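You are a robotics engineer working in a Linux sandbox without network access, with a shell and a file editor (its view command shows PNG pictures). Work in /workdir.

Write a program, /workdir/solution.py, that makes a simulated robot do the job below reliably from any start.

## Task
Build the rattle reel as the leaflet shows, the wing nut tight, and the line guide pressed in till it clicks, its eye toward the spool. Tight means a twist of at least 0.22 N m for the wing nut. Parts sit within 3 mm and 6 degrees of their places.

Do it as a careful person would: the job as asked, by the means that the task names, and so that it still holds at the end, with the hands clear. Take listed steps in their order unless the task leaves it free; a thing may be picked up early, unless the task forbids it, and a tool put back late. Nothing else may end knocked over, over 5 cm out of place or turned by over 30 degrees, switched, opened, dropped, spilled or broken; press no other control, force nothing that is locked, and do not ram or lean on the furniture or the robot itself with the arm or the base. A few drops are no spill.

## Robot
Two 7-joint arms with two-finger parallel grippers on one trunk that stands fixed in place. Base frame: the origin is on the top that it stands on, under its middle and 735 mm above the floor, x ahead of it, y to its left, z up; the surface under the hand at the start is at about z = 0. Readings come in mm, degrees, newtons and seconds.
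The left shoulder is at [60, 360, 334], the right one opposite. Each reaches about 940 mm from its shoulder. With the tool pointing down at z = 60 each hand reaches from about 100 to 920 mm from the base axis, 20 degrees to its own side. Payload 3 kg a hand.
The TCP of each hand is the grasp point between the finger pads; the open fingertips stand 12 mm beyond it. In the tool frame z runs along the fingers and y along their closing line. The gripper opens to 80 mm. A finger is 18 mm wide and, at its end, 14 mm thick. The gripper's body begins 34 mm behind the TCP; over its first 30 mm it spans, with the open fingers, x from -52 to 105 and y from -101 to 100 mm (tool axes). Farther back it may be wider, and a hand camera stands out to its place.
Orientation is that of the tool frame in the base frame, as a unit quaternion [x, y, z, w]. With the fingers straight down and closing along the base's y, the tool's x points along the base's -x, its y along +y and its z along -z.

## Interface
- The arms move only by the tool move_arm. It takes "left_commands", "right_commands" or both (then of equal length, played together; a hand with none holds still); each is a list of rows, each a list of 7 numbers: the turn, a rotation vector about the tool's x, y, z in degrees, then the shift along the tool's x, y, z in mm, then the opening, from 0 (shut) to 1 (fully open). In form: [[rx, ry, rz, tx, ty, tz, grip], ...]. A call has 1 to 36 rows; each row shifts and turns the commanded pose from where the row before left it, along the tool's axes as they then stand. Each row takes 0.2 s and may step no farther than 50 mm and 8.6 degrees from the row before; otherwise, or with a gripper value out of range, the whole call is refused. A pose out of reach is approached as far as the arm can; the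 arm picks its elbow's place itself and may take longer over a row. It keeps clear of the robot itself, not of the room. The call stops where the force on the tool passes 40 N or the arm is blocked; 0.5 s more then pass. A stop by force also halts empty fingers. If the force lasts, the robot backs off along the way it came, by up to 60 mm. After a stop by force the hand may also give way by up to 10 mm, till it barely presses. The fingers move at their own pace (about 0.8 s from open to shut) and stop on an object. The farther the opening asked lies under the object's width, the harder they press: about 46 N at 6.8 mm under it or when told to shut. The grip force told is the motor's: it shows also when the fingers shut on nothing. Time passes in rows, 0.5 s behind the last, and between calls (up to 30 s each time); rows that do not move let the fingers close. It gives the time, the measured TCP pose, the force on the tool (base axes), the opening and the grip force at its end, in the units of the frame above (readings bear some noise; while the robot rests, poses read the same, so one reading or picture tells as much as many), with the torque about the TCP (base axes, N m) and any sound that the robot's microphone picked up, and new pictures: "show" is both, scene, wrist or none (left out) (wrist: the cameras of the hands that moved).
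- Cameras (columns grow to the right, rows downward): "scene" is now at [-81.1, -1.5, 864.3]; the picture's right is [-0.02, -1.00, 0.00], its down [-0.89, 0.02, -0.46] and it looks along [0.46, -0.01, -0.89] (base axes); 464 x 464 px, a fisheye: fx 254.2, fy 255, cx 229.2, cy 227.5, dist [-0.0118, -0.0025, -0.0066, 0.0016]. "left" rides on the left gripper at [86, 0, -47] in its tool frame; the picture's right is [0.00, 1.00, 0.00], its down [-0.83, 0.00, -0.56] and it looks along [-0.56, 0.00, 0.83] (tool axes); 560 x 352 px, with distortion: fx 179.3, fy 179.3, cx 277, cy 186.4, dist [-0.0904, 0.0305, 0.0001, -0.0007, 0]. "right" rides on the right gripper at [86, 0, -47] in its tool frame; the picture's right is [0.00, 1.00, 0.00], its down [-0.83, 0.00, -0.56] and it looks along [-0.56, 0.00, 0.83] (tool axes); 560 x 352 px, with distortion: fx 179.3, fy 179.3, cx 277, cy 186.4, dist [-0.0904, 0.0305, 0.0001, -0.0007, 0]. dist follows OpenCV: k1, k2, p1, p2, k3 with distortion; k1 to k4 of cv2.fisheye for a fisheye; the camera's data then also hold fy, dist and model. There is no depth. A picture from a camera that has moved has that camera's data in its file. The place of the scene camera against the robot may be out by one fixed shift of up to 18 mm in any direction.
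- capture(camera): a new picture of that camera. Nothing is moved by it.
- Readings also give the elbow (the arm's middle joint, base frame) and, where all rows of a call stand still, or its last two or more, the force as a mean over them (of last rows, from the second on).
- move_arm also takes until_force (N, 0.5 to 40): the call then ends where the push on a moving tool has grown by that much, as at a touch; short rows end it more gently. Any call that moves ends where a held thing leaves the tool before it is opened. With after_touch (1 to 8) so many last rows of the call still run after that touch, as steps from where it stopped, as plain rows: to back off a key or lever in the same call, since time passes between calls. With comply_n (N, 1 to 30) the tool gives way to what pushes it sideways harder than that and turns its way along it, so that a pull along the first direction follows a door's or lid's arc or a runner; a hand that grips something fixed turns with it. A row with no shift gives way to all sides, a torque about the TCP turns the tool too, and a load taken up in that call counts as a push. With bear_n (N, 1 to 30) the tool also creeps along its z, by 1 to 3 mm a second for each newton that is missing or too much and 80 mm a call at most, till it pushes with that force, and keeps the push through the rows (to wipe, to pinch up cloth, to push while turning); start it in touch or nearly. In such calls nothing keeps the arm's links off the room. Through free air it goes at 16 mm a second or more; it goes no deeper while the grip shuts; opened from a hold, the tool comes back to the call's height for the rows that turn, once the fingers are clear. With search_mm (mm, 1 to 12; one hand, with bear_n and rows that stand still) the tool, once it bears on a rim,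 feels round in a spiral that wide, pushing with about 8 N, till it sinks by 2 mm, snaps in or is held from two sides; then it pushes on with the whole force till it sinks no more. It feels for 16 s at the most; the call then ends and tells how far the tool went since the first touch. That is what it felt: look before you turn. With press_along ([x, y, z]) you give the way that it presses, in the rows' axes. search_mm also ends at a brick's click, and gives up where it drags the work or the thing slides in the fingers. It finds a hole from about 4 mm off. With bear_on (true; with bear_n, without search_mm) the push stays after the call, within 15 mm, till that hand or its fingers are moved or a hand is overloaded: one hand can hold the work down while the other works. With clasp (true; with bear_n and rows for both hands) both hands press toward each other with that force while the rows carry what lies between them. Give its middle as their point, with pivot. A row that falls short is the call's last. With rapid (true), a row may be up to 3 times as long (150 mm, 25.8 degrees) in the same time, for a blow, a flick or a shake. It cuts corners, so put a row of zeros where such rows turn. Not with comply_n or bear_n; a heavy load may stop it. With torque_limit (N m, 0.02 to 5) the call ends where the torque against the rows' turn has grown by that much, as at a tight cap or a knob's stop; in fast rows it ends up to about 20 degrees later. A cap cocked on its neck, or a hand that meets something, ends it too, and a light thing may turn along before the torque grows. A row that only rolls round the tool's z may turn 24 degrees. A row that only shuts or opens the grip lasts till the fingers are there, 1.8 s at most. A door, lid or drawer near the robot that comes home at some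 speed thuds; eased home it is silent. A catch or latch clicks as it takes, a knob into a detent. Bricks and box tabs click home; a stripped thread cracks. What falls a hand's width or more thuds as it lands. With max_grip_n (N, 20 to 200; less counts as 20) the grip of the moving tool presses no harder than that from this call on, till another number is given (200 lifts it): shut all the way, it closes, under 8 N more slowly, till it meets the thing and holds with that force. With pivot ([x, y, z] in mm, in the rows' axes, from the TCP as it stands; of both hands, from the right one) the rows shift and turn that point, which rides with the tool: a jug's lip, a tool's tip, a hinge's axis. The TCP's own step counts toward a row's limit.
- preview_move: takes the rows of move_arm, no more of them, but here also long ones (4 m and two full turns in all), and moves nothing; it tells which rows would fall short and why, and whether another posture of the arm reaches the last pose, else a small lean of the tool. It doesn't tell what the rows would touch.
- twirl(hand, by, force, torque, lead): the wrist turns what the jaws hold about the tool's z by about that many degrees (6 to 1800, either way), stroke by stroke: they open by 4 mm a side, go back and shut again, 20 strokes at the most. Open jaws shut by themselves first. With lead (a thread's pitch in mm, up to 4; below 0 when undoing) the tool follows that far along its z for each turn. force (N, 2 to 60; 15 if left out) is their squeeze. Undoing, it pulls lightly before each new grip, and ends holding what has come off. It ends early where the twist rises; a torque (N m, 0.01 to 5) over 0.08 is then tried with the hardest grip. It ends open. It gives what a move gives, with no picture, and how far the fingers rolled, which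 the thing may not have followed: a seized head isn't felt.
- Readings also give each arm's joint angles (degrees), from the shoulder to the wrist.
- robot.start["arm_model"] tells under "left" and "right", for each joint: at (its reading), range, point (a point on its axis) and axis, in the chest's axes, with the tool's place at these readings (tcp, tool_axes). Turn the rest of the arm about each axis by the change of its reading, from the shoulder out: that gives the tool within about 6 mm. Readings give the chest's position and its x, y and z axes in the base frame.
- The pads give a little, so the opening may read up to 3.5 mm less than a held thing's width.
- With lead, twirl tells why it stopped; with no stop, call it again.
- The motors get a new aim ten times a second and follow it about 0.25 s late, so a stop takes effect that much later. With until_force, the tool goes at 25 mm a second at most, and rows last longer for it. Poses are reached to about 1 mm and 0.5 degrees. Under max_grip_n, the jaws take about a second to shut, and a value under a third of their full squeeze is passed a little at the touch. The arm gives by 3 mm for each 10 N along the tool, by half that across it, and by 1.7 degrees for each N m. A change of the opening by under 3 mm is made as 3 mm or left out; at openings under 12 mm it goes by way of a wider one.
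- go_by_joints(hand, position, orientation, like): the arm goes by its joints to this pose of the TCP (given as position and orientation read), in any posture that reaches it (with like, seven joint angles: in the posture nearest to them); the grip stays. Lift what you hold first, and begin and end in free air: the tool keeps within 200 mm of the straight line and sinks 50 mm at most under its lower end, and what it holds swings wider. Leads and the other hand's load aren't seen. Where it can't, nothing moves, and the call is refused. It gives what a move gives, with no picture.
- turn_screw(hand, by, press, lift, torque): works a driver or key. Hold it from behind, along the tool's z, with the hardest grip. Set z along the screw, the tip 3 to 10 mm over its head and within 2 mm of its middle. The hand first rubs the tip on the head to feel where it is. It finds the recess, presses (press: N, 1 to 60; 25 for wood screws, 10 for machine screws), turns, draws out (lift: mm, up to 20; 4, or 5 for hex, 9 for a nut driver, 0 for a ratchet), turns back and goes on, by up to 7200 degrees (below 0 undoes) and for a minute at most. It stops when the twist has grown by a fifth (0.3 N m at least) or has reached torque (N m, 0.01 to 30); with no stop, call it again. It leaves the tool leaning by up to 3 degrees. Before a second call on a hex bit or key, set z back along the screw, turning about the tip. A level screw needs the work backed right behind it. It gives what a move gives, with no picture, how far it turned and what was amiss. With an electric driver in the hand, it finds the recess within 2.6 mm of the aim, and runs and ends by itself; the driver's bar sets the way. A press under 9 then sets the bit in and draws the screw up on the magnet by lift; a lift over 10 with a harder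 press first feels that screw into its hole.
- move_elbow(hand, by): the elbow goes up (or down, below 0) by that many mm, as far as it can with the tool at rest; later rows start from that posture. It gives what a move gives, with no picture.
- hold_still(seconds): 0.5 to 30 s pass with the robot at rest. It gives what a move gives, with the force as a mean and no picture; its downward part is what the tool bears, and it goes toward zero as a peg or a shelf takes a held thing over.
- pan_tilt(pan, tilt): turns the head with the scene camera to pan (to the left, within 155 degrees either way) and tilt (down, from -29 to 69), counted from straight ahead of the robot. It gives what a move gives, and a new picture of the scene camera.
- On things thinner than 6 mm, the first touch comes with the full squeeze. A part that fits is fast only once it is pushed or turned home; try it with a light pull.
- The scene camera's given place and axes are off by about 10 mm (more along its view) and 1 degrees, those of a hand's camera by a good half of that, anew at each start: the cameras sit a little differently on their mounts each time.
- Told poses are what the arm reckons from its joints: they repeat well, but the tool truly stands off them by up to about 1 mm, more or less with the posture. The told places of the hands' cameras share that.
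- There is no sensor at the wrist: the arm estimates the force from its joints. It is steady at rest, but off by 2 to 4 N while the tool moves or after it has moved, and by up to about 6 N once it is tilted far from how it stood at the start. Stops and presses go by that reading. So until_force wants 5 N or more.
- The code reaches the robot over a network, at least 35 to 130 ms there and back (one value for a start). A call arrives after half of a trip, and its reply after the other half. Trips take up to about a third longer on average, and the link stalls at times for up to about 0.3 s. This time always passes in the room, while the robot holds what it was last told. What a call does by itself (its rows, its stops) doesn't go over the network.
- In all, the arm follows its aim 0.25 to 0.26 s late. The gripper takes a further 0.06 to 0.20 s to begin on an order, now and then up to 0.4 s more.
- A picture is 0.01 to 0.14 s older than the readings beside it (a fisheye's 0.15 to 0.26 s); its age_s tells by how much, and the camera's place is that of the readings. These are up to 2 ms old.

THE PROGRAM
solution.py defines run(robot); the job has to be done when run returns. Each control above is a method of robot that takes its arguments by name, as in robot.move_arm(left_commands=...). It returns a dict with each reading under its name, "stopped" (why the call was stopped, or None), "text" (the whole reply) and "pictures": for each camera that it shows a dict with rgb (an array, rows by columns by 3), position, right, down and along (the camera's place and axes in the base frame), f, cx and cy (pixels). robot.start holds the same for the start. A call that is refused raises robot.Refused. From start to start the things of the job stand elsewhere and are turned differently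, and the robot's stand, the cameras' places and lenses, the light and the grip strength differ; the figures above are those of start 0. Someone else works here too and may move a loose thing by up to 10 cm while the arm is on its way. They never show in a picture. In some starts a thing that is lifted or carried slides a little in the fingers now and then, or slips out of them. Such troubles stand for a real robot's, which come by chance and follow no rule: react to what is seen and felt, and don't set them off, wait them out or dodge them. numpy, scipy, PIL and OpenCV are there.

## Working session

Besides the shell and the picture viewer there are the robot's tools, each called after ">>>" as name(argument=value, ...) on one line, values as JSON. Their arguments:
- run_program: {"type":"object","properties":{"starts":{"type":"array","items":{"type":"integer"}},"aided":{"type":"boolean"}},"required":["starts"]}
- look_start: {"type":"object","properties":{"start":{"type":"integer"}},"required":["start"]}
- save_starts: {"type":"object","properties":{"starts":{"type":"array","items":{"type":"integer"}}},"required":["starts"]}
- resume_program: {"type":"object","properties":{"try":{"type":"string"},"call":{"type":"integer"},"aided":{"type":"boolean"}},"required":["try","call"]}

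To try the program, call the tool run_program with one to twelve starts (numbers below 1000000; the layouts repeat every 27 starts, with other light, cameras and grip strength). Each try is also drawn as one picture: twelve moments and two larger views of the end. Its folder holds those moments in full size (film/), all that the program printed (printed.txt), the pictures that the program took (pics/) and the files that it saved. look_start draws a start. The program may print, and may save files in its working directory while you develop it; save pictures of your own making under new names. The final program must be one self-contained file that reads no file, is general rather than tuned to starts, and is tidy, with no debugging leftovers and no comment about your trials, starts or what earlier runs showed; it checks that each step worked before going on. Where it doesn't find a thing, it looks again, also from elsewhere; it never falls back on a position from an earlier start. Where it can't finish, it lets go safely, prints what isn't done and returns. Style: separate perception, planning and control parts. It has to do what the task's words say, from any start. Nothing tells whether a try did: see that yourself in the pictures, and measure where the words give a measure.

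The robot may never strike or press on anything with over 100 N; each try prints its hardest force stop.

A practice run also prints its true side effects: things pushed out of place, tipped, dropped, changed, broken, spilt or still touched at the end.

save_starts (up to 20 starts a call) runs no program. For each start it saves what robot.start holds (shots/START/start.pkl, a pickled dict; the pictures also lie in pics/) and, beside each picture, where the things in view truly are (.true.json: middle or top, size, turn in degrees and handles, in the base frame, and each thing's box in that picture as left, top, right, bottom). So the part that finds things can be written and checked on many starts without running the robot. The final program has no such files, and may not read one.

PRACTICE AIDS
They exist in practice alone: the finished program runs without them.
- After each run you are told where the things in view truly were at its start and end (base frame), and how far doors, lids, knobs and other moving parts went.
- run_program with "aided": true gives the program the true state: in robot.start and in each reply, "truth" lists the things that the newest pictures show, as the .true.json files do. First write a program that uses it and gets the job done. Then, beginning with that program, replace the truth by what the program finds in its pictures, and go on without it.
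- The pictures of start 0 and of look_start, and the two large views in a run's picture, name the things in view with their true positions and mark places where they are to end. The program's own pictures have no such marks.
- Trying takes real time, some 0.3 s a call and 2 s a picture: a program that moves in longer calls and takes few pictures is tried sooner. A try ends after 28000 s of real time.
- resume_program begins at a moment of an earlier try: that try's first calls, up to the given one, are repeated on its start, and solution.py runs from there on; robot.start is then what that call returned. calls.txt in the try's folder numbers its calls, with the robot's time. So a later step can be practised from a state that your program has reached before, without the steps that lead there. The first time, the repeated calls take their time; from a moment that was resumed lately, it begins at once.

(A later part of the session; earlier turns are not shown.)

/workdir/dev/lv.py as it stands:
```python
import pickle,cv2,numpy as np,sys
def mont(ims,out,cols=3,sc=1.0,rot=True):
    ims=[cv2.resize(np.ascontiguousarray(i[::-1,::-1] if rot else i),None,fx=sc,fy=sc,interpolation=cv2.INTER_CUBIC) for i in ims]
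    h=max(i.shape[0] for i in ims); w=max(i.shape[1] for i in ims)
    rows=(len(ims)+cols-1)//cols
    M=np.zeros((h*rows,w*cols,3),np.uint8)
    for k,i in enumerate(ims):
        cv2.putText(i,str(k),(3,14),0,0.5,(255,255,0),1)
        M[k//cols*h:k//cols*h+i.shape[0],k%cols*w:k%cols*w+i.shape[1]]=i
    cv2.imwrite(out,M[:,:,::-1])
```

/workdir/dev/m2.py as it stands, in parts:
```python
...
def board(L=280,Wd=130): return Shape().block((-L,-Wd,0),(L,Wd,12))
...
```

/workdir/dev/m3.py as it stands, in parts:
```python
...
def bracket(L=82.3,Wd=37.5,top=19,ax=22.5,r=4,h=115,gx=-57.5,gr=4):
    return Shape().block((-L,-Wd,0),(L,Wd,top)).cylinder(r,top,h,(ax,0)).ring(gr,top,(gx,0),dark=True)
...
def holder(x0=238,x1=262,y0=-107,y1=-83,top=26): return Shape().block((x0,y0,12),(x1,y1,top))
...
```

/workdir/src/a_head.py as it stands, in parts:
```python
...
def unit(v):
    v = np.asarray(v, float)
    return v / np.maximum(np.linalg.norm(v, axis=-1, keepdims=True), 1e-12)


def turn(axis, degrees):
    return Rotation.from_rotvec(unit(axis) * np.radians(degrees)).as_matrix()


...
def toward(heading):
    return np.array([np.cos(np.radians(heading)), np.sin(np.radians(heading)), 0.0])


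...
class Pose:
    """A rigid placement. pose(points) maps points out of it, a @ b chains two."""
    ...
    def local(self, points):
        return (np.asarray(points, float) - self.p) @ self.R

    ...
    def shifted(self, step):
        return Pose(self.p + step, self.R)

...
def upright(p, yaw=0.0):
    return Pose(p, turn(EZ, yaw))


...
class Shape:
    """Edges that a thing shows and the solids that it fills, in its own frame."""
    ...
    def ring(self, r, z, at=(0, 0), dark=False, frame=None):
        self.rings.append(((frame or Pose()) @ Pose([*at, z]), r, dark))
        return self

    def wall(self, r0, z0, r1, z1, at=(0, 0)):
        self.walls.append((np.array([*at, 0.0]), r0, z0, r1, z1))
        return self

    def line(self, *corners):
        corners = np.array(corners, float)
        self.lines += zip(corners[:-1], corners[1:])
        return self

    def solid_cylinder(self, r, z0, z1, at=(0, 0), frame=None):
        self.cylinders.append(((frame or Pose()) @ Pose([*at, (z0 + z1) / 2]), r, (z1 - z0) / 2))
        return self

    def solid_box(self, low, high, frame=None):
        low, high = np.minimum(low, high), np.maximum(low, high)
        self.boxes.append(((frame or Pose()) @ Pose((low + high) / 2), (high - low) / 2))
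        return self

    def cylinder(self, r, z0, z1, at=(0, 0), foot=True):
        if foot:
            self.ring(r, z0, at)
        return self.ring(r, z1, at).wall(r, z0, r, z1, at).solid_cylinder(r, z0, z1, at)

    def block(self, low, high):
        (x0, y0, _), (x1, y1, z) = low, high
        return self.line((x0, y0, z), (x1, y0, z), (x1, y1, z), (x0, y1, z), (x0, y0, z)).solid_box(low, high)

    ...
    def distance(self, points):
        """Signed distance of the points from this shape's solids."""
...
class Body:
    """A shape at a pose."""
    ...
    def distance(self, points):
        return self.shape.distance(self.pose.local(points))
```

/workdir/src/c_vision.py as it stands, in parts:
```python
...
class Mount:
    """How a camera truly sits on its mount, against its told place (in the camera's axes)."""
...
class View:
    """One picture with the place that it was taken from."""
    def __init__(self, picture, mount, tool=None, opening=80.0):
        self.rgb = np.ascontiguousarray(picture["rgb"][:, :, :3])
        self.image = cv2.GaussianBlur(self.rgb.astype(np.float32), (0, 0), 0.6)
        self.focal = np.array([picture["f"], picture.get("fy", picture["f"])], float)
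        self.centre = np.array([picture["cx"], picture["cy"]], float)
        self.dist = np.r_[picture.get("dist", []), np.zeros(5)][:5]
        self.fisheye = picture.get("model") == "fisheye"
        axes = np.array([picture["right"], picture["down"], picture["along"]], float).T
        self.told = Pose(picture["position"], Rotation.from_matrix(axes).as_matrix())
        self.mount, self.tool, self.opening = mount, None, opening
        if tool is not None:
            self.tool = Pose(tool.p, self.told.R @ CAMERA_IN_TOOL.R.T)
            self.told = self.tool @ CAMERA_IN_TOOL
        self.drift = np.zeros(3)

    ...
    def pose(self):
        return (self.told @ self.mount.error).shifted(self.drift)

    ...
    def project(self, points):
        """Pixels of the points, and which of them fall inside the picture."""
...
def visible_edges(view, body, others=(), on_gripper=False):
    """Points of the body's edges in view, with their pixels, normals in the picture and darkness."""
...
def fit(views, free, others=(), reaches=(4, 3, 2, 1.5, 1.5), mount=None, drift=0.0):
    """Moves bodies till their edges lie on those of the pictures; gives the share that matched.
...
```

```bash
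cd /workdir/src; cat > b_kit.py <<'E'


# ======================================================================================
# The kit and the robot: shapes in their own frames (a part's origin is the middle of its foot)
# ======================================================================================

BOARD_TOP = 12.0
BOARD_HALF = (280.0, 140.0)
BRACKET_ON_BOARD = Pose([0, -45, BOARD_TOP])
BRACKET_TOP = 19.0
AXLE_AT, AXLE_TOP = (22.5, 0.0), 116.0
GUIDE_HOLE_AT = (-57.5, 0.0)
DISC_RADIUS, DISC_TOP = 52.0, 12.0
RUNG_HOLES = [38.1 * toward(60 * k)[:2] for k in range(6)]
BELL_PINS = [22.0 * toward(30 + 120 * k)[:2] for k in range(3)]
PIN_TOP = 41.0

# Where the board holds the parts that have a holder.
HOLDERS = {
    "bushing": [(0, 80, 12)],
    "washer": [(60, 80, 20)],
    "rung": [(x, y, 16) for x in (150, 200, 250) for y in (35, 90)],
    "guide": [(250, -95, 18)],
}


def board_shape():
    shape = Shape().block((-BOARD_HALF[0], -BOARD_HALF[1], 0), (*BOARD_HALF, BOARD_TOP))
    for y in (35, 90):
        shape.block((130, y - 13, 12), (270, y + 13, 30))
    shape.block((237, -108, 12), (263, -82, 27))
    for end, side in itertools.product((-1, 1), repeat=2):
        shape.block((end * 53.5, -45 + side * 38.5, 12), (end * 83.5, -45 + side * 48.5, 20))
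    for end in (-1, 1):
        shape.block((end * 83.5, -70, 12), (end * 93.5, -20, 20))
    for x in (150, 200, 250):
        shape.solid_cylinder(1.6, 12, 22, (x, -35))
    shape.solid_cylinder(3.5, 12, 22, (-60, 80)).solid_cylinder(3.5, 12, 34, (0, 80))
    return shape.solid_cylinder(3.5, 12, 26, (60, 80)).solid_cylinder(8, 12, 20, (60, 80))


def bracket_shape():
    shape = Shape().block((-82.3, -37.4, 0), (82.3, 37.4, BRACKET_TOP))
    return shape.cylinder(4, BRACKET_TOP, AXLE_TOP - 0.7, AXLE_AT).ring(4, BRACKET_TOP, GUIDE_HOLE_AT, dark=True)


def spool_shape(hub_radius, height, pins=()):
    shape = Shape().cylinder(DISC_RADIUS, 0, DISC_TOP).cylinder(hub_radius, DISC_TOP, height)
    shape.ring(6.5, height, dark=True)
    for at in RUNG_HOLES:
        shape.ring(5.1, DISC_TOP - (0.7 if pins else 0.0), at, dark=True)
    for at in pins:
        shape.wall(1.5, DISC_TOP, 1.5, PIN_TOP - 1, at).solid_cylinder(1.5, DISC_TOP, PIN_TOP, at)
    return shape


def bell_shape():
    shape = Shape().ring(8.55, 0.5).ring(2.3, 17.7, dark=True)
    profile = [(8.55, 0.5), (7.1, 6.0), (6.5, 13.0), (5.3, 16.0)]
    for (r0, z0), (r1, z1) in zip(profile, profile[1:]):
        shape.wall(r0, z0, r1, z1).solid_cylinder(r1, 0, z1)
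    return shape.ring(3.9, 17.6).solid_cylinder(8.55, 0, 0.6).solid_cylinder(3.5, 0, 17.6)


def nut_shape():
    shape = Shape().ring(9, 0).ring(8.3, 10).wall(9, 0, 8.6, 9.5).ring(4.2, 10, dark=True).solid_cylinder(8.5, 0, 10)
    for side in (-1, 1):
        wing = Pose([side * 13.8, 0, 14.0], turn(EX, 90))
        shape.ring(6.7, -1.8, frame=wing).ring(6.7, 1.8, frame=wing).solid_cylinder(6.7, -1.8, 1.8, frame=wing)
    return shape


def guide_shape():
    shape = Shape().ring(6.3, 9).wall(6.3, 9, 6.3, 42).solid_cylinder(6.3, 9, 43).solid_cylinder(4, 0, 9)
    eye = Pose([0, 0, 52], turn(EY, 90))
    for x in (-3.15, 3.15):
        shape.ring(9, x, frame=eye).ring(4.5, x, frame=eye)
    return shape.solid_cylinder(9, -3.15, 3.15, frame=eye)


BOARD = board_shape()
BRACKET = bracket_shape()
SHAPES = {
    "spacer": Shape().cylinder(12, 0, 12).ring(4.2, 12, dark=True).ring(4.2, 0, dark=True),
    "bushing": Shape().cylinder(6.2, 0.7, 68.3).ring(4.3, 68.3, dark=True),
    "red half": spool_shape(11, 44, BELL_PINS),
    "bell": bell_shape(),
    "rung": Shape().cylinder(4.95, 1.2, 50.8),
    "cream half": spool_shape(13, 24),
    "washer": Shape().cylinder(12.9, 0, 3).ring(4.4, 3),
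    "wing nut": nut_shape(),
    "guide": guide_shape(),
}

CAMERA_IN_TOOL = Pose([85.7, 0.0, -47.6], turn(EY, -34.2) @ turn(EZ, 90))
FINGERTIP = 12.3
FULL_OPENING = 80.0


def gripper_shape(opening):
    shape = Shape().solid_box((-21, -102, -50), (21, 102, -34))
    for side in (-1, 1):
        y = side * opening / 2
        shape.solid_box((-9, y, -6.5), (9, y + side * 14.5, FINGERTIP))
        shape.solid_box((-10.5, y + side * 8, -14), (10.5, y + side * 21, -6.5))
        shape.solid_box((-10.5, y + side * 12, -34), (10.5, y + side * 26.5, -14))
    return shape


def finger_marks(opening):
    """The borders between the black pads and the white fingers."""
    shape = Shape()
    for side in (-1, 1):
        y = side * (opening / 2 + 9.0)
        out = y + side * 5.3
        shape.line((-7, y, -6.5), (9, y, -6.5), (9, y, 9.3), (9, out, 9.3), (9, out, -6.5))
    return shape
E
cat >> c_vision.py <<'E'


def edge_field(view, blur):
    """Per pixel, the doubled direction of the edge there; its length nears 1 on a clear edge."""
    if blur not in view.fields:
        gx = cv2.Sobel(view.image, cv2.CV_32F, 1, 0, scale=0.25)
        gy = cv2.Sobel(view.image, cv2.CV_32F, 0, 1, scale=0.25)
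        xx, yy, xy = (gx * gx).sum(2), (gy * gy).sum(2), (gx * gy).sum(2)
        field = np.dstack([xx - yy, 2 * xy]) / (xx + yy + 12.0 ** 2)[:, :, None]
        view.fields[blur] = cv2.GaussianBlur(field, (0, 0), blur)
    return view.fields[blur]


def scan(views, body, shifts, others=(), blur=1.0, most=250, on_gripper=False):
    """How well the body's edges agree with the pictures (-1 to 1) at each of the shifts."""
    score, count = np.zeros(len(shifts)), 0
    for view in views:
        points, _, normals, _ = visible_edges(view, body, others, on_gripper)
        keep = slice(None, None, len(points) // most + 1)
        points, (nx, ny) = points[keep], normals[keep].T
        if len(points):
            pixels = view.project((points + shifts[:, None]).reshape(-1, 3))[0]
            size = np.array(view.rgb.shape[1::-1])
            col, row = np.clip(np.rint(pixels), 0, size - 1).astype(int).T
            field = edge_field(view, blur)[row, col].reshape(len(shifts), -1, 2)
            score += field[:, :, 0] @ (nx * nx - ny * ny) + field[:, :, 1] @ (2 * nx * ny)
            count += len(points)
    return score / max(count, 20)


def grid(reach, step, axes=(EX, EY)):
    ticks = np.arange(-round(reach / step), round(reach / step) + 1) * step
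    return np.array(list(itertools.product(ticks, repeat=len(axes)))) @ np.array(axes)
E
sed -i 's/        self.drift = np.zeros(3)$/        self.drift = np.zeros(3)\n        self.fields = {}/' c_vision.py
cat > d_detect.py <<'E'


# ======================================================================================
# Perception: the board, the cameras' mounts and the parts
# ======================================================================================

FLAT = (3, 3, 0.01, 0, 0, 2)


def top_view(view, frame, half, step, z):
    """The picture laid flat on level z of the frame: (colours, which cells are in view)."""
    xs, ys = np.meshgrid(np.arange(-half[0], half[0] + 1, step), np.arange(-half[1], half[1] + 1, step))
    pixels, inside = view.project(frame(np.c_[xs.ravel(), ys.ravel(), np.full(xs.size, z)]))
    return view.colours(pixels).reshape(*xs.shape, 3), inside.reshape(xs.shape)


def find_board(view):
    """The blue parts board in the head's picture, to about 2 cm, or None."""
    step, middle = 5.0, np.array([350.0, 0.0, 0.0])
    xs, ys = np.meshgrid(np.arange(-310, 311, step), np.arange(-170, 171, step))
    on_board = (np.abs(xs) < BOARD_HALF[0]) & (np.abs(ys) < BOARD_HALF[1])
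    cells = np.c_[xs.ravel(), ys.ravel(), np.full(xs.size, BOARD_TOP + 3)]
    wood = (BOARD.distance(cells) < 1) | (BRACKET.distance(BRACKET_ON_BOARD.local(cells)) < 1)
    pattern = np.where(on_board & ~wood.reshape(xs.shape), 1.0, -1.0).astype(np.float32)
    best = (-1.0, None)
    for yaw in range(0, 180, 2):
        frame = upright(middle, yaw)
        colours, inside = top_view(view, frame, (750, 750), step, BOARD_TOP)
        blueness = np.log((colours[:, :, 2].clip(0) + 8) / (colours[:, :, 0].clip(0) + 8))
        blue = (np.clip(blueness / 0.15, 0, 1) * inside).astype(np.float32)
        for flip in (0, 180):
            scores = cv2.matchTemplate(blue, pattern[::-1, ::-1] if flip else pattern, cv2.TM_CCORR)
            _, score, _, corner = cv2.minMaxLoc(scores / (pattern > 0).sum())
            if score > best[0]:
                best = (score, upright(frame([corner[0] * step - 440, corner[1] * step - 580, 0]), yaw + flip))
    return best[1] if best[0] > 0.35 else None


def seat_camera_on_fingers(views):
    """A first, rough correction of a hand camera's place from where it sees the fingers."""
    view = views[0]
    for reach, step, blur in ((16, 1.6, 2.0), (2, 0.5, 1.0)):
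        shifts = grid(reach, step, np.eye(3))
        score = sum(scan([v], Body(finger_marks(v.opening), v.tool), shifts @ v.pose.R.T, blur=blur,
                         on_gripper=True) for v in views)
        view.mount.error = view.mount.error @ Pose(-shifts[score.argmax()])


def calibrate(views, board, bracket):
    """Fixes a hand camera's mount and the places of board and bracket; gives the share matched."""
    seat_camera_on_fingers(views)
    for view in views:
        seen = board.at(board.pose)
        for reach, step, blur in ((32, 2.0, 2.0), (3, 0.75, 1.0)):
            shifts = grid(reach, step)
            score = scan([view], seen, shifts, blur=blur)
            score += scan([view], bracket.at(seen.pose @ BRACKET_ON_BOARD), shifts, blur=blur)
            seen.pose = seen.pose.shifted(shifts[score.argmax()])
        view.drift = board.pose.p - seen.pose.p
    offset = np.median([view.drift for view in views], axis=0)
    board.pose = board.pose.shifted(-offset)
    for view in views:
        view.drift = np.zeros(3)
    loose = (5, 5, 2, 0, 0, 2)
    fit(views, [(board, loose)], reaches=(9, 7, 6, 5, 4, 3), mount=(3, 3, 3, 1, 1, 1), drift=0.1)
    bracket.pose = board.pose @ BRACKET_ON_BOARD
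    return fit(views, [(board, loose), (bracket, loose)], reaches=(3, 2.5, 2, 1.5, 1.5),
               mount=(3, 3, 3, 1, 1, 1), drift=0.2)
E
cat > f_control.py <<'E'


# ======================================================================================
# Control
# ======================================================================================

class Arm:
    """One arm: its readings, the pose that it was last told, and its camera."""

    def __init__(self, robot, hand):
        self.robot, self.hand = robot, hand
        self.mount = Mount()
        self.read(robot.start)
        self.aim = self.pose
        self.opening = FULL_OPENING if self.width > 75 else self.width

    def read(self, reply):
        def reading(name):
            return np.array(reply[f"{self.hand}_{name}"], float)

        self.reply = reply
        self.pose = Pose(reading("position"), Rotation.from_quat(reading("orientation")).as_matrix())
        self.width = float(reading("width"))
        self.force, self.torque = reading("wrist_force"), reading("wrist_torque")
        self.joints = reading("joint angles")

    def rows_through(self, poses, step=40.0, swing=8.0):
        """Rows that lead from the aim through the poses, each with the aim that it leaves."""
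        rows, start = [], self.aim
        for goal in poses:
            spin = Rotation.from_matrix(start.R.T @ goal.R).as_rotvec(degrees=True)
            count = int(max(np.linalg.norm(goal.p - start.p) / step, np.linalg.norm(spin) / swing)) + 1
            shift, R = (goal.p - start.p) / count, Rotation.from_rotvec(spin / count, degrees=True).as_matrix()
            for _ in range(count):
                row = [*(spin / count), *(shift @ start.R), self.opening / FULL_OPENING]
                start = Pose(start.p + shift, start.R @ R)
                rows.append(([float(x) for x in row], start))
        return rows

    def send(self, rows, **options):
        self.read(self.robot.move_arm(**{f"{self.hand}_commands": rows}, **options))
        return not self.reply["stopped"] and "out of reach" not in self.reply["text"]

    def move(self, poses, step=40.0, swing=8.0, **options):
        """Goes through the poses; tells whether the arm got to the end."""
        rows = self.rows_through(poses, step, swing)
        for first in range(0, len(rows), 36):
            chunk = rows[first:first + 36]
            before, self.aim = self.aim, chunk[-1][1]
            if not self.send([row for row, _ in chunk], **options):
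                self.resume_from_stop(before)
                return False
            self.follow_reading()
        return True

    def resume_from_stop(self, before):
        if "row's line" in (self.reply["stopped"] or "") and np.allclose(before.R, self.aim.R, atol=1e-3):
            way = unit(self.aim.p - before.p)
            self.aim = self.aim.shifted(way * (way @ (self.pose.p - self.aim.p)))
            if np.linalg.norm(self.aim.p - self.pose.p) < 2.0:
                return
        self.aim = self.pose

    def follow_reading(self):
        """Draws the reckoned aim toward the reading: in free air the arm keeps that close to it."""
        spin = Rotation.from_matrix(self.pose.R @ self.aim.R.T).as_rotvec()
        gap = self.pose.p - self.aim.p
        if np.linalg.norm(self.force) < 6.0:
            self.aim = Pose(self.pose.p - np.clip(0.7 * gap, -0.45, 0.45),
                            Rotation.from_rotvec(0.25 * spin).as_matrix() @ self.aim.R)

    def can_follow(self, poses):
        rows = [row for row, _ in self.rows_through(poses, step=150.0, swing=45.0)]
        try:
            return "fall short" not in self.robot.preview_move(**{f"{self.hand}_commands": rows})["text"]
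        except self.robot.Refused:
            return False

    def still_row(self):
        return [0.0] * 6 + [self.opening / FULL_OPENING]

    def set_opening(self, opening, **options):
        self.opening = float(np.clip(opening, 0, FULL_OPENING))
        self.send([self.still_row()] * 2, **options)

    def look(self):
        self.send([self.still_row()], show="wrist")
        return View(self.reply["pictures"][self.hand], self.mount, self.pose, self.width)
E
cd ../dev; cat > build.sh <<'E'
#!/bin/bash
# build.sh [extra files]: concatenates the sources into solution.py
cd /workdir; cat src/*.py "$@" > solution.py; python3 -m py_compile solution.py && wc -l solution.py
E
chmod +x build.sh; cat > t_board.py <<'E'
from tools import *
import time
for s in range(27):
    st=pickle.load(open(f'../shots/{s}/start.pkl','rb')); t=time.time()
    p=find_board(View(st['pictures']['scene'],Mount())); print(s,None if p is None else (p.p,round(p.yaw,1)),round(time.time()-t,1),end=' | ')
E
python3 t_board.py
```

```text
0 (array([ 347.16, -162.61,    0.  ]), -46.0) 1.4 | 1 (array([ 350.26, -187.42,    0.  ]), -46.0) 1.4 | 2 (array([ 350.39, -180.35,    0.  ]), -46.0) 1.4 | 3 (array([ 333.27, -148.22,    0.  ]), -46.0) 1.4 | 4 (array([ 315.04, -179.73,    0.  ]), -46.0) 1.4 | 5 (array([ 336.62, -158.89,    0.  ]), -46.0) 1.5 | 6 (array([ 329.18, -179.98,    0.  ]), -46.0) 1.5 | 7 (array([ 326.08, -155.17,    0.  ]), -46.0) 1.5 | 8 (array([ 350.76, -159.14,    0.  ]), -46.0) 1.4 | 9 (array([ 311.07, -204.41,    0.  ]), -46.0) 1.4 | 10 (array([ 336.74, -151.82,    0.  ]), -46.0) 1.5 | 11 (array([ 311.69, -169.06,    0.  ]), -46.0) 1.5 | 12 (array([ 322.48, -158.64,    0.  ]), -46.0) 1.5 | 13 (array([ 304.49, -176.01,    0.  ]), -46.0) 1.4 | 14 (array([ 325.83, -169.31,    0.  ]),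 -46.0) 1.5 | 15 (array([ 322.48, -158.64,    0.  ]), -46.0) 1.5 | 16 (array([ 315.16, -172.66,    0.  ]), -46.0) 1.5 | 17 (array([ 326.08, -155.17,    0.  ]), -46.0) 1.6 | 18 (array([ 304.74, -161.87,    0.  ]), -46.0) 1.5 | 19 (array([ 297.8 , -154.68,    0.  ]), -46.0) 1.6 | 20 (array([ 308.21, -165.47,    0.  ]), -46.0) 1.5 | 21 (array([ 322.6 , -151.57,    0.  ]), -46.0) 1.5 | 22 (array([ 315.28, -165.59,    0.  ]), -46.0) 1.5 | 23 (array([ 318.76, -169.19,    0.  ]), -46.0) 1.5 | 24 (array([ 325.95, -162.24,    0.  ]), -46.0) 1.4 | 25 (array([ 321.98, -186.92,    0.  ]), -46.0) 1.4 | 26 (array([ 340.22, -155.42,    0.  ]), -46.0) 1.4 | 
```

```bash
cd /workdir; ls; ls src dev runs; cat dev/build.sh; cat src/a_head.py src/b_kit.py
```

```text
dev
pics
runs
shots
solution.py
src
start0
dev:
ba.py
base0.py
build.sh
lv.py
m1.py
m2.py
m3.py
t_board.py
tools.py
up.py

runs:
002_start1
004_start0
005_start0
006_start0
007_start7

src:
a_head.py
b_kit.py
c_vision.py
d_detect.py
f_control.py
#!/bin/bash
# build.sh [extra files]: concatenates the sources into solution.py
cd /workdir; cat src/*.py "$@" > solution.py; python3 -m py_compile solution.py && wc -l solution.py
"""Builds the rattle reel with two arms.

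The file has five parts: the kit's shapes, perception, planning, control and the job itself.
Lengths are in mm, forces in N, angles in degrees; poses are in the robot's base frame.
"""
import itertools

import cv2
import numpy as np
from scipy.spatial.transform import Rotation

# ======================================================================================
# Geometry
# ======================================================================================

EX, EY, EZ = np.eye(3)
HANDS = ("left", "right")


def unit(v):
    v = np.asarray(v, float)
    return v / np.maximum(np.linalg.norm(v, axis=-1, keepdims=True), 1e-12)


def turn(axis, degrees):
    return Rotation.from_rotvec(unit(axis) * np.radians(degrees)).as_matrix()


def turn_between(a, b):
    """The least rotation that takes direction a to direction b."""
    axis = np.cross(a, b)
    if np.linalg.norm(axis) < 1e-9:
        axis = np.cross(a, EX if abs(a[0]) < 0.9 else EY)
    return turn(axis, angle_between(a, b))


def angle_between(a, b):
    return float(np.degrees(np.arccos(np.clip(unit(a) @ unit(b), -1, 1))))


def heading_of(v):
    return float(np.degrees(np.arctan2(v[1], v[0])))


def toward(heading):
    return np.array([np.cos(np.radians(heading)), np.sin(np.radians(heading)), 0.0])


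def wrap(angle, period=360.0):
    return (angle + period / 2) % period - period / 2


class Pose:
    """A rigid placement. pose(points) maps points out of it, a @ b chains two."""

    def __init__(self, p=(0, 0, 0), R=None):
        self.p = np.array(p, float)
        self.R = np.eye(3) if R is None else np.array(R, float)

    def __call__(self, points):
        return np.asarray(points, float) @ self.R.T + self.p

    def __matmul__(self, other):
        return Pose(self(other.p), self.R @ other.R)

    def local(self, points):
        return (np.asarray(points, float) - self.p) @ self.R

    def inverse(self):
        return Pose(-self.p @ self.R, self.R.T)

    def shifted(self, step):
        return Pose(self.p + step, self.R)

    def turned(self, R, about=None):
        about = self.p if about is None else about
        return Pose(about + R @ (self.p - about), R @ self.R)

    @property
    def axis(self):
        return self.R[:, 2]

    @property
    def yaw(self):
        return heading_of(self.R[:, 0])

    @property
    def tilt(self):
        return angle_between(self.axis, EZ)


def upright(p, yaw=0.0):
    return Pose(p, turn(EZ, yaw))


def tool_down(heading, lean=0.0):
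    """Tool axes with the camera looking along the heading; a lean swings the fingers that way."""
    return turn(EZ, heading) @ np.diag([-1.0, 1.0, -1.0]) @ turn(EY, -lean)


class Shape:
    """Edges that a thing shows and the solids that it fills, in its own frame."""

    def __init__(self):
        self.rings, self.walls, self.lines = [], [], []
        self.cylinders, self.boxes = [], []

    def ring(self, r, z, at=(0, 0), dark=False, frame=None):
        self.rings.append(((frame or Pose()) @ Pose([*at, z]), r, dark))
        return self

    def wall(self, r0, z0, r1, z1, at=(0, 0)):
        self.walls.append((np.array([*at, 0.0]), r0, z0, r1, z1))
        return self

    def line(self, *corners):
        corners = np.array(corners, float)
        self.lines += zip(corners[:-1], corners[1:])
        return self

    def solid_cylinder(self, r, z0, z1, at=(0, 0), frame=None):
        self.cylinders.append(((frame or Pose()) @ Pose([*at, (z0 + z1) / 2]), r, (z1 - z0) / 2))
        return self

    def solid_box(self, low, high, frame=None):
        low, high = np.minimum(low, high), np.maximum(low, high)
        self.boxes.append(((frame or Pose()) @ Pose((low + high) / 2), (high - low) / 2))
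        return self

    def cylinder(self, r, z0, z1, at=(0, 0), foot=True):
        if foot:
            self.ring(r, z0, at)
        return self.ring(r, z1, at).wall(r, z0, r, z1, at).solid_cylinder(r, z0, z1, at)

    def block(self, low, high):
        (x0, y0, _), (x1, y1, z) = low, high
        return self.line((x0, y0, z), (x1, y0, z), (x1, y1, z), (x0, y1, z), (x0, y0, z)).solid_box(low, high)

    def edges(self, eye):
        """Points on the edges seen from the eye, their tangents, and 1 where the inside is dark."""
        points, tangents, dark = [], [], []
        for frame, r, is_dark in self.rings:
            a = np.linspace(0, 2 * np.pi, int(np.clip(5 * r, 16, 120)), endpoint=False)
            points.append(frame(r * np.c_[np.cos(a), np.sin(a), 0 * a]))
            tangents.append(np.c_[-np.sin(a), np.cos(a), 0 * a] @ frame.R.T)
            dark.append(np.full(len(a), float(is_dark)))
        segments = list(self.lines)
        for centre, r0, z0, r1, z1 in self.walls:
            gap = eye - centre
            r_at_eye = r0 + (r1 - r0) * (gap[2] - z0) / (z1 - z0)
            spread = np.degrees(np.arccos(np.clip(r_at_eye / max(np.hypot(*gap[:2]), 1e-6), -1, 1)))
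            for side in (-1, 1):
                out = toward(heading_of(gap) + side * spread)
                segments.append((centre + r0 * out + z0 * EZ, centre + r1 * out + z1 * EZ))
        for k, (a, b) in enumerate(segments):
            length = np.linalg.norm(b - a)
            count = int(np.clip(length / (1.2 if k >= len(self.lines) or length < 30 else 3.0), 3, 70))
            points.append(a + np.outer((np.arange(count) + 1) / (count + 1), b - a))
            tangents.append(np.tile(unit(b - a), (count, 1)))
            dark.append(np.zeros(count))
        return np.vstack(points), np.vstack(tangents), np.concatenate(dark)

    def hides(self, eye, points, grow=0.0):
        """Which of the points lie behind or inside this shape's solids."""
        hidden = np.zeros(len(points), bool)
        for frame, half in self.boxes:
            start = frame.local(eye)
            way = frame.local(points) - start + 1e-9
            t0, t1 = (-half - grow - start) / way, (half + grow - start) / way
            hidden |= np.maximum(np.minimum(t0, t1).max(1), 0) < np.minimum(np.maximum(t0, t1).min(1), 1)
        for frame, r, half in self.cylinders:
            start = frame.local(eye)
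            way = frame.local(points) - start + 1e-9
            a, b = (way[:, :2] ** 2).sum(1), way[:, :2] @ start[:2]
            root = np.sqrt(np.maximum(b * b - a * (start[:2] @ start[:2] - (r + grow) ** 2), 0))
            t0, t1 = (-half - grow - start[2]) / way[:, 2], (half + grow - start[2]) / way[:, 2]
            enter = np.maximum.reduce([(-b - root) / a, np.minimum(t0, t1), 0 * a])
            leave = np.minimum.reduce([(-b + root) / a, np.maximum(t0, t1), 0 * a + 1])
            hidden |= enter < leave
        return hidden

    def distance(self, points):
        """Signed distance of the points from this shape's solids."""
        best = np.full(len(points), np.inf)
        gaps = [np.abs(frame.local(points)) - half for frame, half in self.boxes]
        for frame, r, half in self.cylinders:
            q = frame.local(points)
            gaps.append(np.c_[np.hypot(q[:, 0], q[:, 1]) - r, np.abs(q[:, 2]) - half])
        for gap in gaps:
            best = np.minimum(best, np.linalg.norm(np.maximum(gap, 0), axis=1) + np.minimum(gap.max(1), 0))
        return best


class Body:
    """A shape at a pose."""

    def __init__(self, shape, pose, name=""):
        self.shape, self.pose, self.name = shape, pose, name

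    def at(self, pose):
        return Body(self.shape, pose, self.name)

    def hides(self, eye, points, grow=0.0):
        return self.shape.hides(self.pose.local(eye), self.pose.local(points), grow)

    def distance(self, points):
        return self.shape.distance(self.pose.local(points))


# ======================================================================================
# The kit and the robot: shapes in their own frames (a part's origin is the middle of its foot)
# ======================================================================================

BOARD_TOP = 12.0
BOARD_HALF = (280.0, 140.0)
BRACKET_ON_BOARD = Pose([0, -45, BOARD_TOP])
BRACKET_TOP = 19.0
AXLE_AT, AXLE_TOP = (22.5, 0.0), 116.0
GUIDE_HOLE_AT = (-57.5, 0.0)
DISC_RADIUS, DISC_TOP = 52.0, 12.0
RUNG_HOLES = [38.1 * toward(60 * k)[:2] for k in range(6)]
BELL_PINS = [22.0 * toward(30 + 120 * k)[:2] for k in range(3)]
PIN_TOP = 41.0

# Where the board holds the parts that have a holder.
HOLDERS = {
    "bushing": [(0, 80, 12)],
    "washer": [(60, 80, 20)],
    "rung": [(x, y, 16) for x in (150, 200, 250) for y in (35, 90)],
    "guide": [(250, -95, 18)],
}


def board_shape():
    shape = Shape().block((-BOARD_HALF[0], -BOARD_HALF[1], 0), (*BOARD_HALF, BOARD_TOP))
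    for y in (35, 90):
        shape.block((130, y - 13, 12), (270, y + 13, 30))
    shape.block((237, -108, 12), (263, -82, 27))
    for end, side in itertools.product((-1, 1), repeat=2):
        shape.block((end * 53.5, -45 + side * 38.5, 12), (end * 83.5, -45 + side * 48.5, 20))
    for end in (-1, 1):
        shape.block((end * 83.5, -70, 12), (end * 93.5, -20, 20))
    for x in (150, 200, 250):
        shape.solid_cylinder(1.6, 12, 22, (x, -35))
    shape.solid_cylinder(3.5, 12, 22, (-60, 80)).solid_cylinder(3.5, 12, 34, (0, 80))
    return shape.solid_cylinder(3.5, 12, 26, (60, 80)).solid_cylinder(8, 12, 20, (60, 80))


def bracket_shape():
    shape = Shape().block((-82.3, -37.4, 0), (82.3, 37.4, BRACKET_TOP))
    return shape.cylinder(4, BRACKET_TOP, AXLE_TOP - 0.7, AXLE_AT).ring(4, BRACKET_TOP, GUIDE_HOLE_AT, dark=True)


def spool_shape(hub_radius, height, pins=()):
    shape = Shape().cylinder(DISC_RADIUS, 0, DISC_TOP).cylinder(hub_radius, DISC_TOP, height)
    shape.ring(6.5, height, dark=True)
    for at in RUNG_HOLES:
        shape.ring(5.1, DISC_TOP - (0.7 if pins else 0.0), at, dark=True)
    for at in pins:
        shape.wall(1.5, DISC_TOP, 1.5, PIN_TOP - 1, at).solid_cylinder(1.5, DISC_TOP, PIN_TOP, at)
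    return shape


def bell_shape():
    shape = Shape().ring(8.55, 0.5).ring(2.3, 17.7, dark=True)
    profile = [(8.55, 0.5), (7.1, 6.0), (6.5, 13.0), (5.3, 16.0)]
    for (r0, z0), (r1, z1) in zip(profile, profile[1:]):
        shape.wall(r0, z0, r1, z1).solid_cylinder(r1, 0, z1)
    return shape.ring(3.9, 17.6).solid_cylinder(8.55, 0, 0.6).solid_cylinder(3.5, 0, 17.6)


def nut_shape():
    shape = Shape().ring(9, 0).ring(8.3, 10).wall(9, 0, 8.6, 9.5).ring(4.2, 10, dark=True).solid_cylinder(8.5, 0, 10)
    for side in (-1, 1):
        wing = Pose([side * 13.8, 0, 14.0], turn(EX, 90))
        shape.ring(6.7, -1.8, frame=wing).ring(6.7, 1.8, frame=wing).solid_cylinder(6.7, -1.8, 1.8, frame=wing)
    return shape


def guide_shape():
    shape = Shape().ring(6.3, 9).wall(6.3, 9, 6.3, 42).solid_cylinder(6.3, 9, 43).solid_cylinder(4, 0, 9)
    eye = Pose([0, 0, 52], turn(EY, 90))
    for x in (-3.15, 3.15):
        shape.ring(9, x, frame=eye).ring(4.5, x, frame=eye)
    return shape.solid_cylinder(9, -3.15, 3.15, frame=eye)


BOARD = board_shape()
BRACKET = bracket_shape()
SHAPES = {
    "spacer": Shape().cylinder(12, 0, 12).ring(4.2, 12, dark=True).ring(4.2, 0, dark=True),
    "bushing": Shape().cylinder(6.2, 0.7, 68.3).ring(4.3, 68.3, dark=True),
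    "red half": spool_shape(11, 44, BELL_PINS),
    "bell": bell_shape(),
    "rung": Shape().cylinder(4.95, 1.2, 50.8),
    "cream half": spool_shape(13, 24),
    "washer": Shape().cylinder(12.9, 0, 3).ring(4.4, 3),
    "wing nut": nut_shape(),
    "guide": guide_shape(),
}

CAMERA_IN_TOOL = Pose([85.7, 0.0, -47.6], turn(EY, -34.2) @ turn(EZ, 90))
FINGERTIP = 12.3
FULL_OPENING = 80.0


def gripper_shape(opening):
    shape = Shape().solid_box((-21, -102, -50), (21, 102, -34))
    for side in (-1, 1):
        y = side * opening / 2
        shape.solid_box((-9, y, -6.5), (9, y + side * 14.5, FINGERTIP))
        shape.solid_box((-10.5, y + side * 8, -14), (10.5, y + side * 21, -6.5))
        shape.solid_box((-10.5, y + side * 12, -34), (10.5, y + side * 26.5, -14))
    return shape


def finger_marks(opening):
    """The borders between the black pads and the white fingers."""
    shape = Shape()
    for side in (-1, 1):
        y = side * (opening / 2 + 9.0)
        out = y + side * 5.3
        shape.line((-7, y, -6.5), (9, y, -6.5), (9, y, 9.3), (9, out, 9.3), (9, out, -6.5))
    return shape
```

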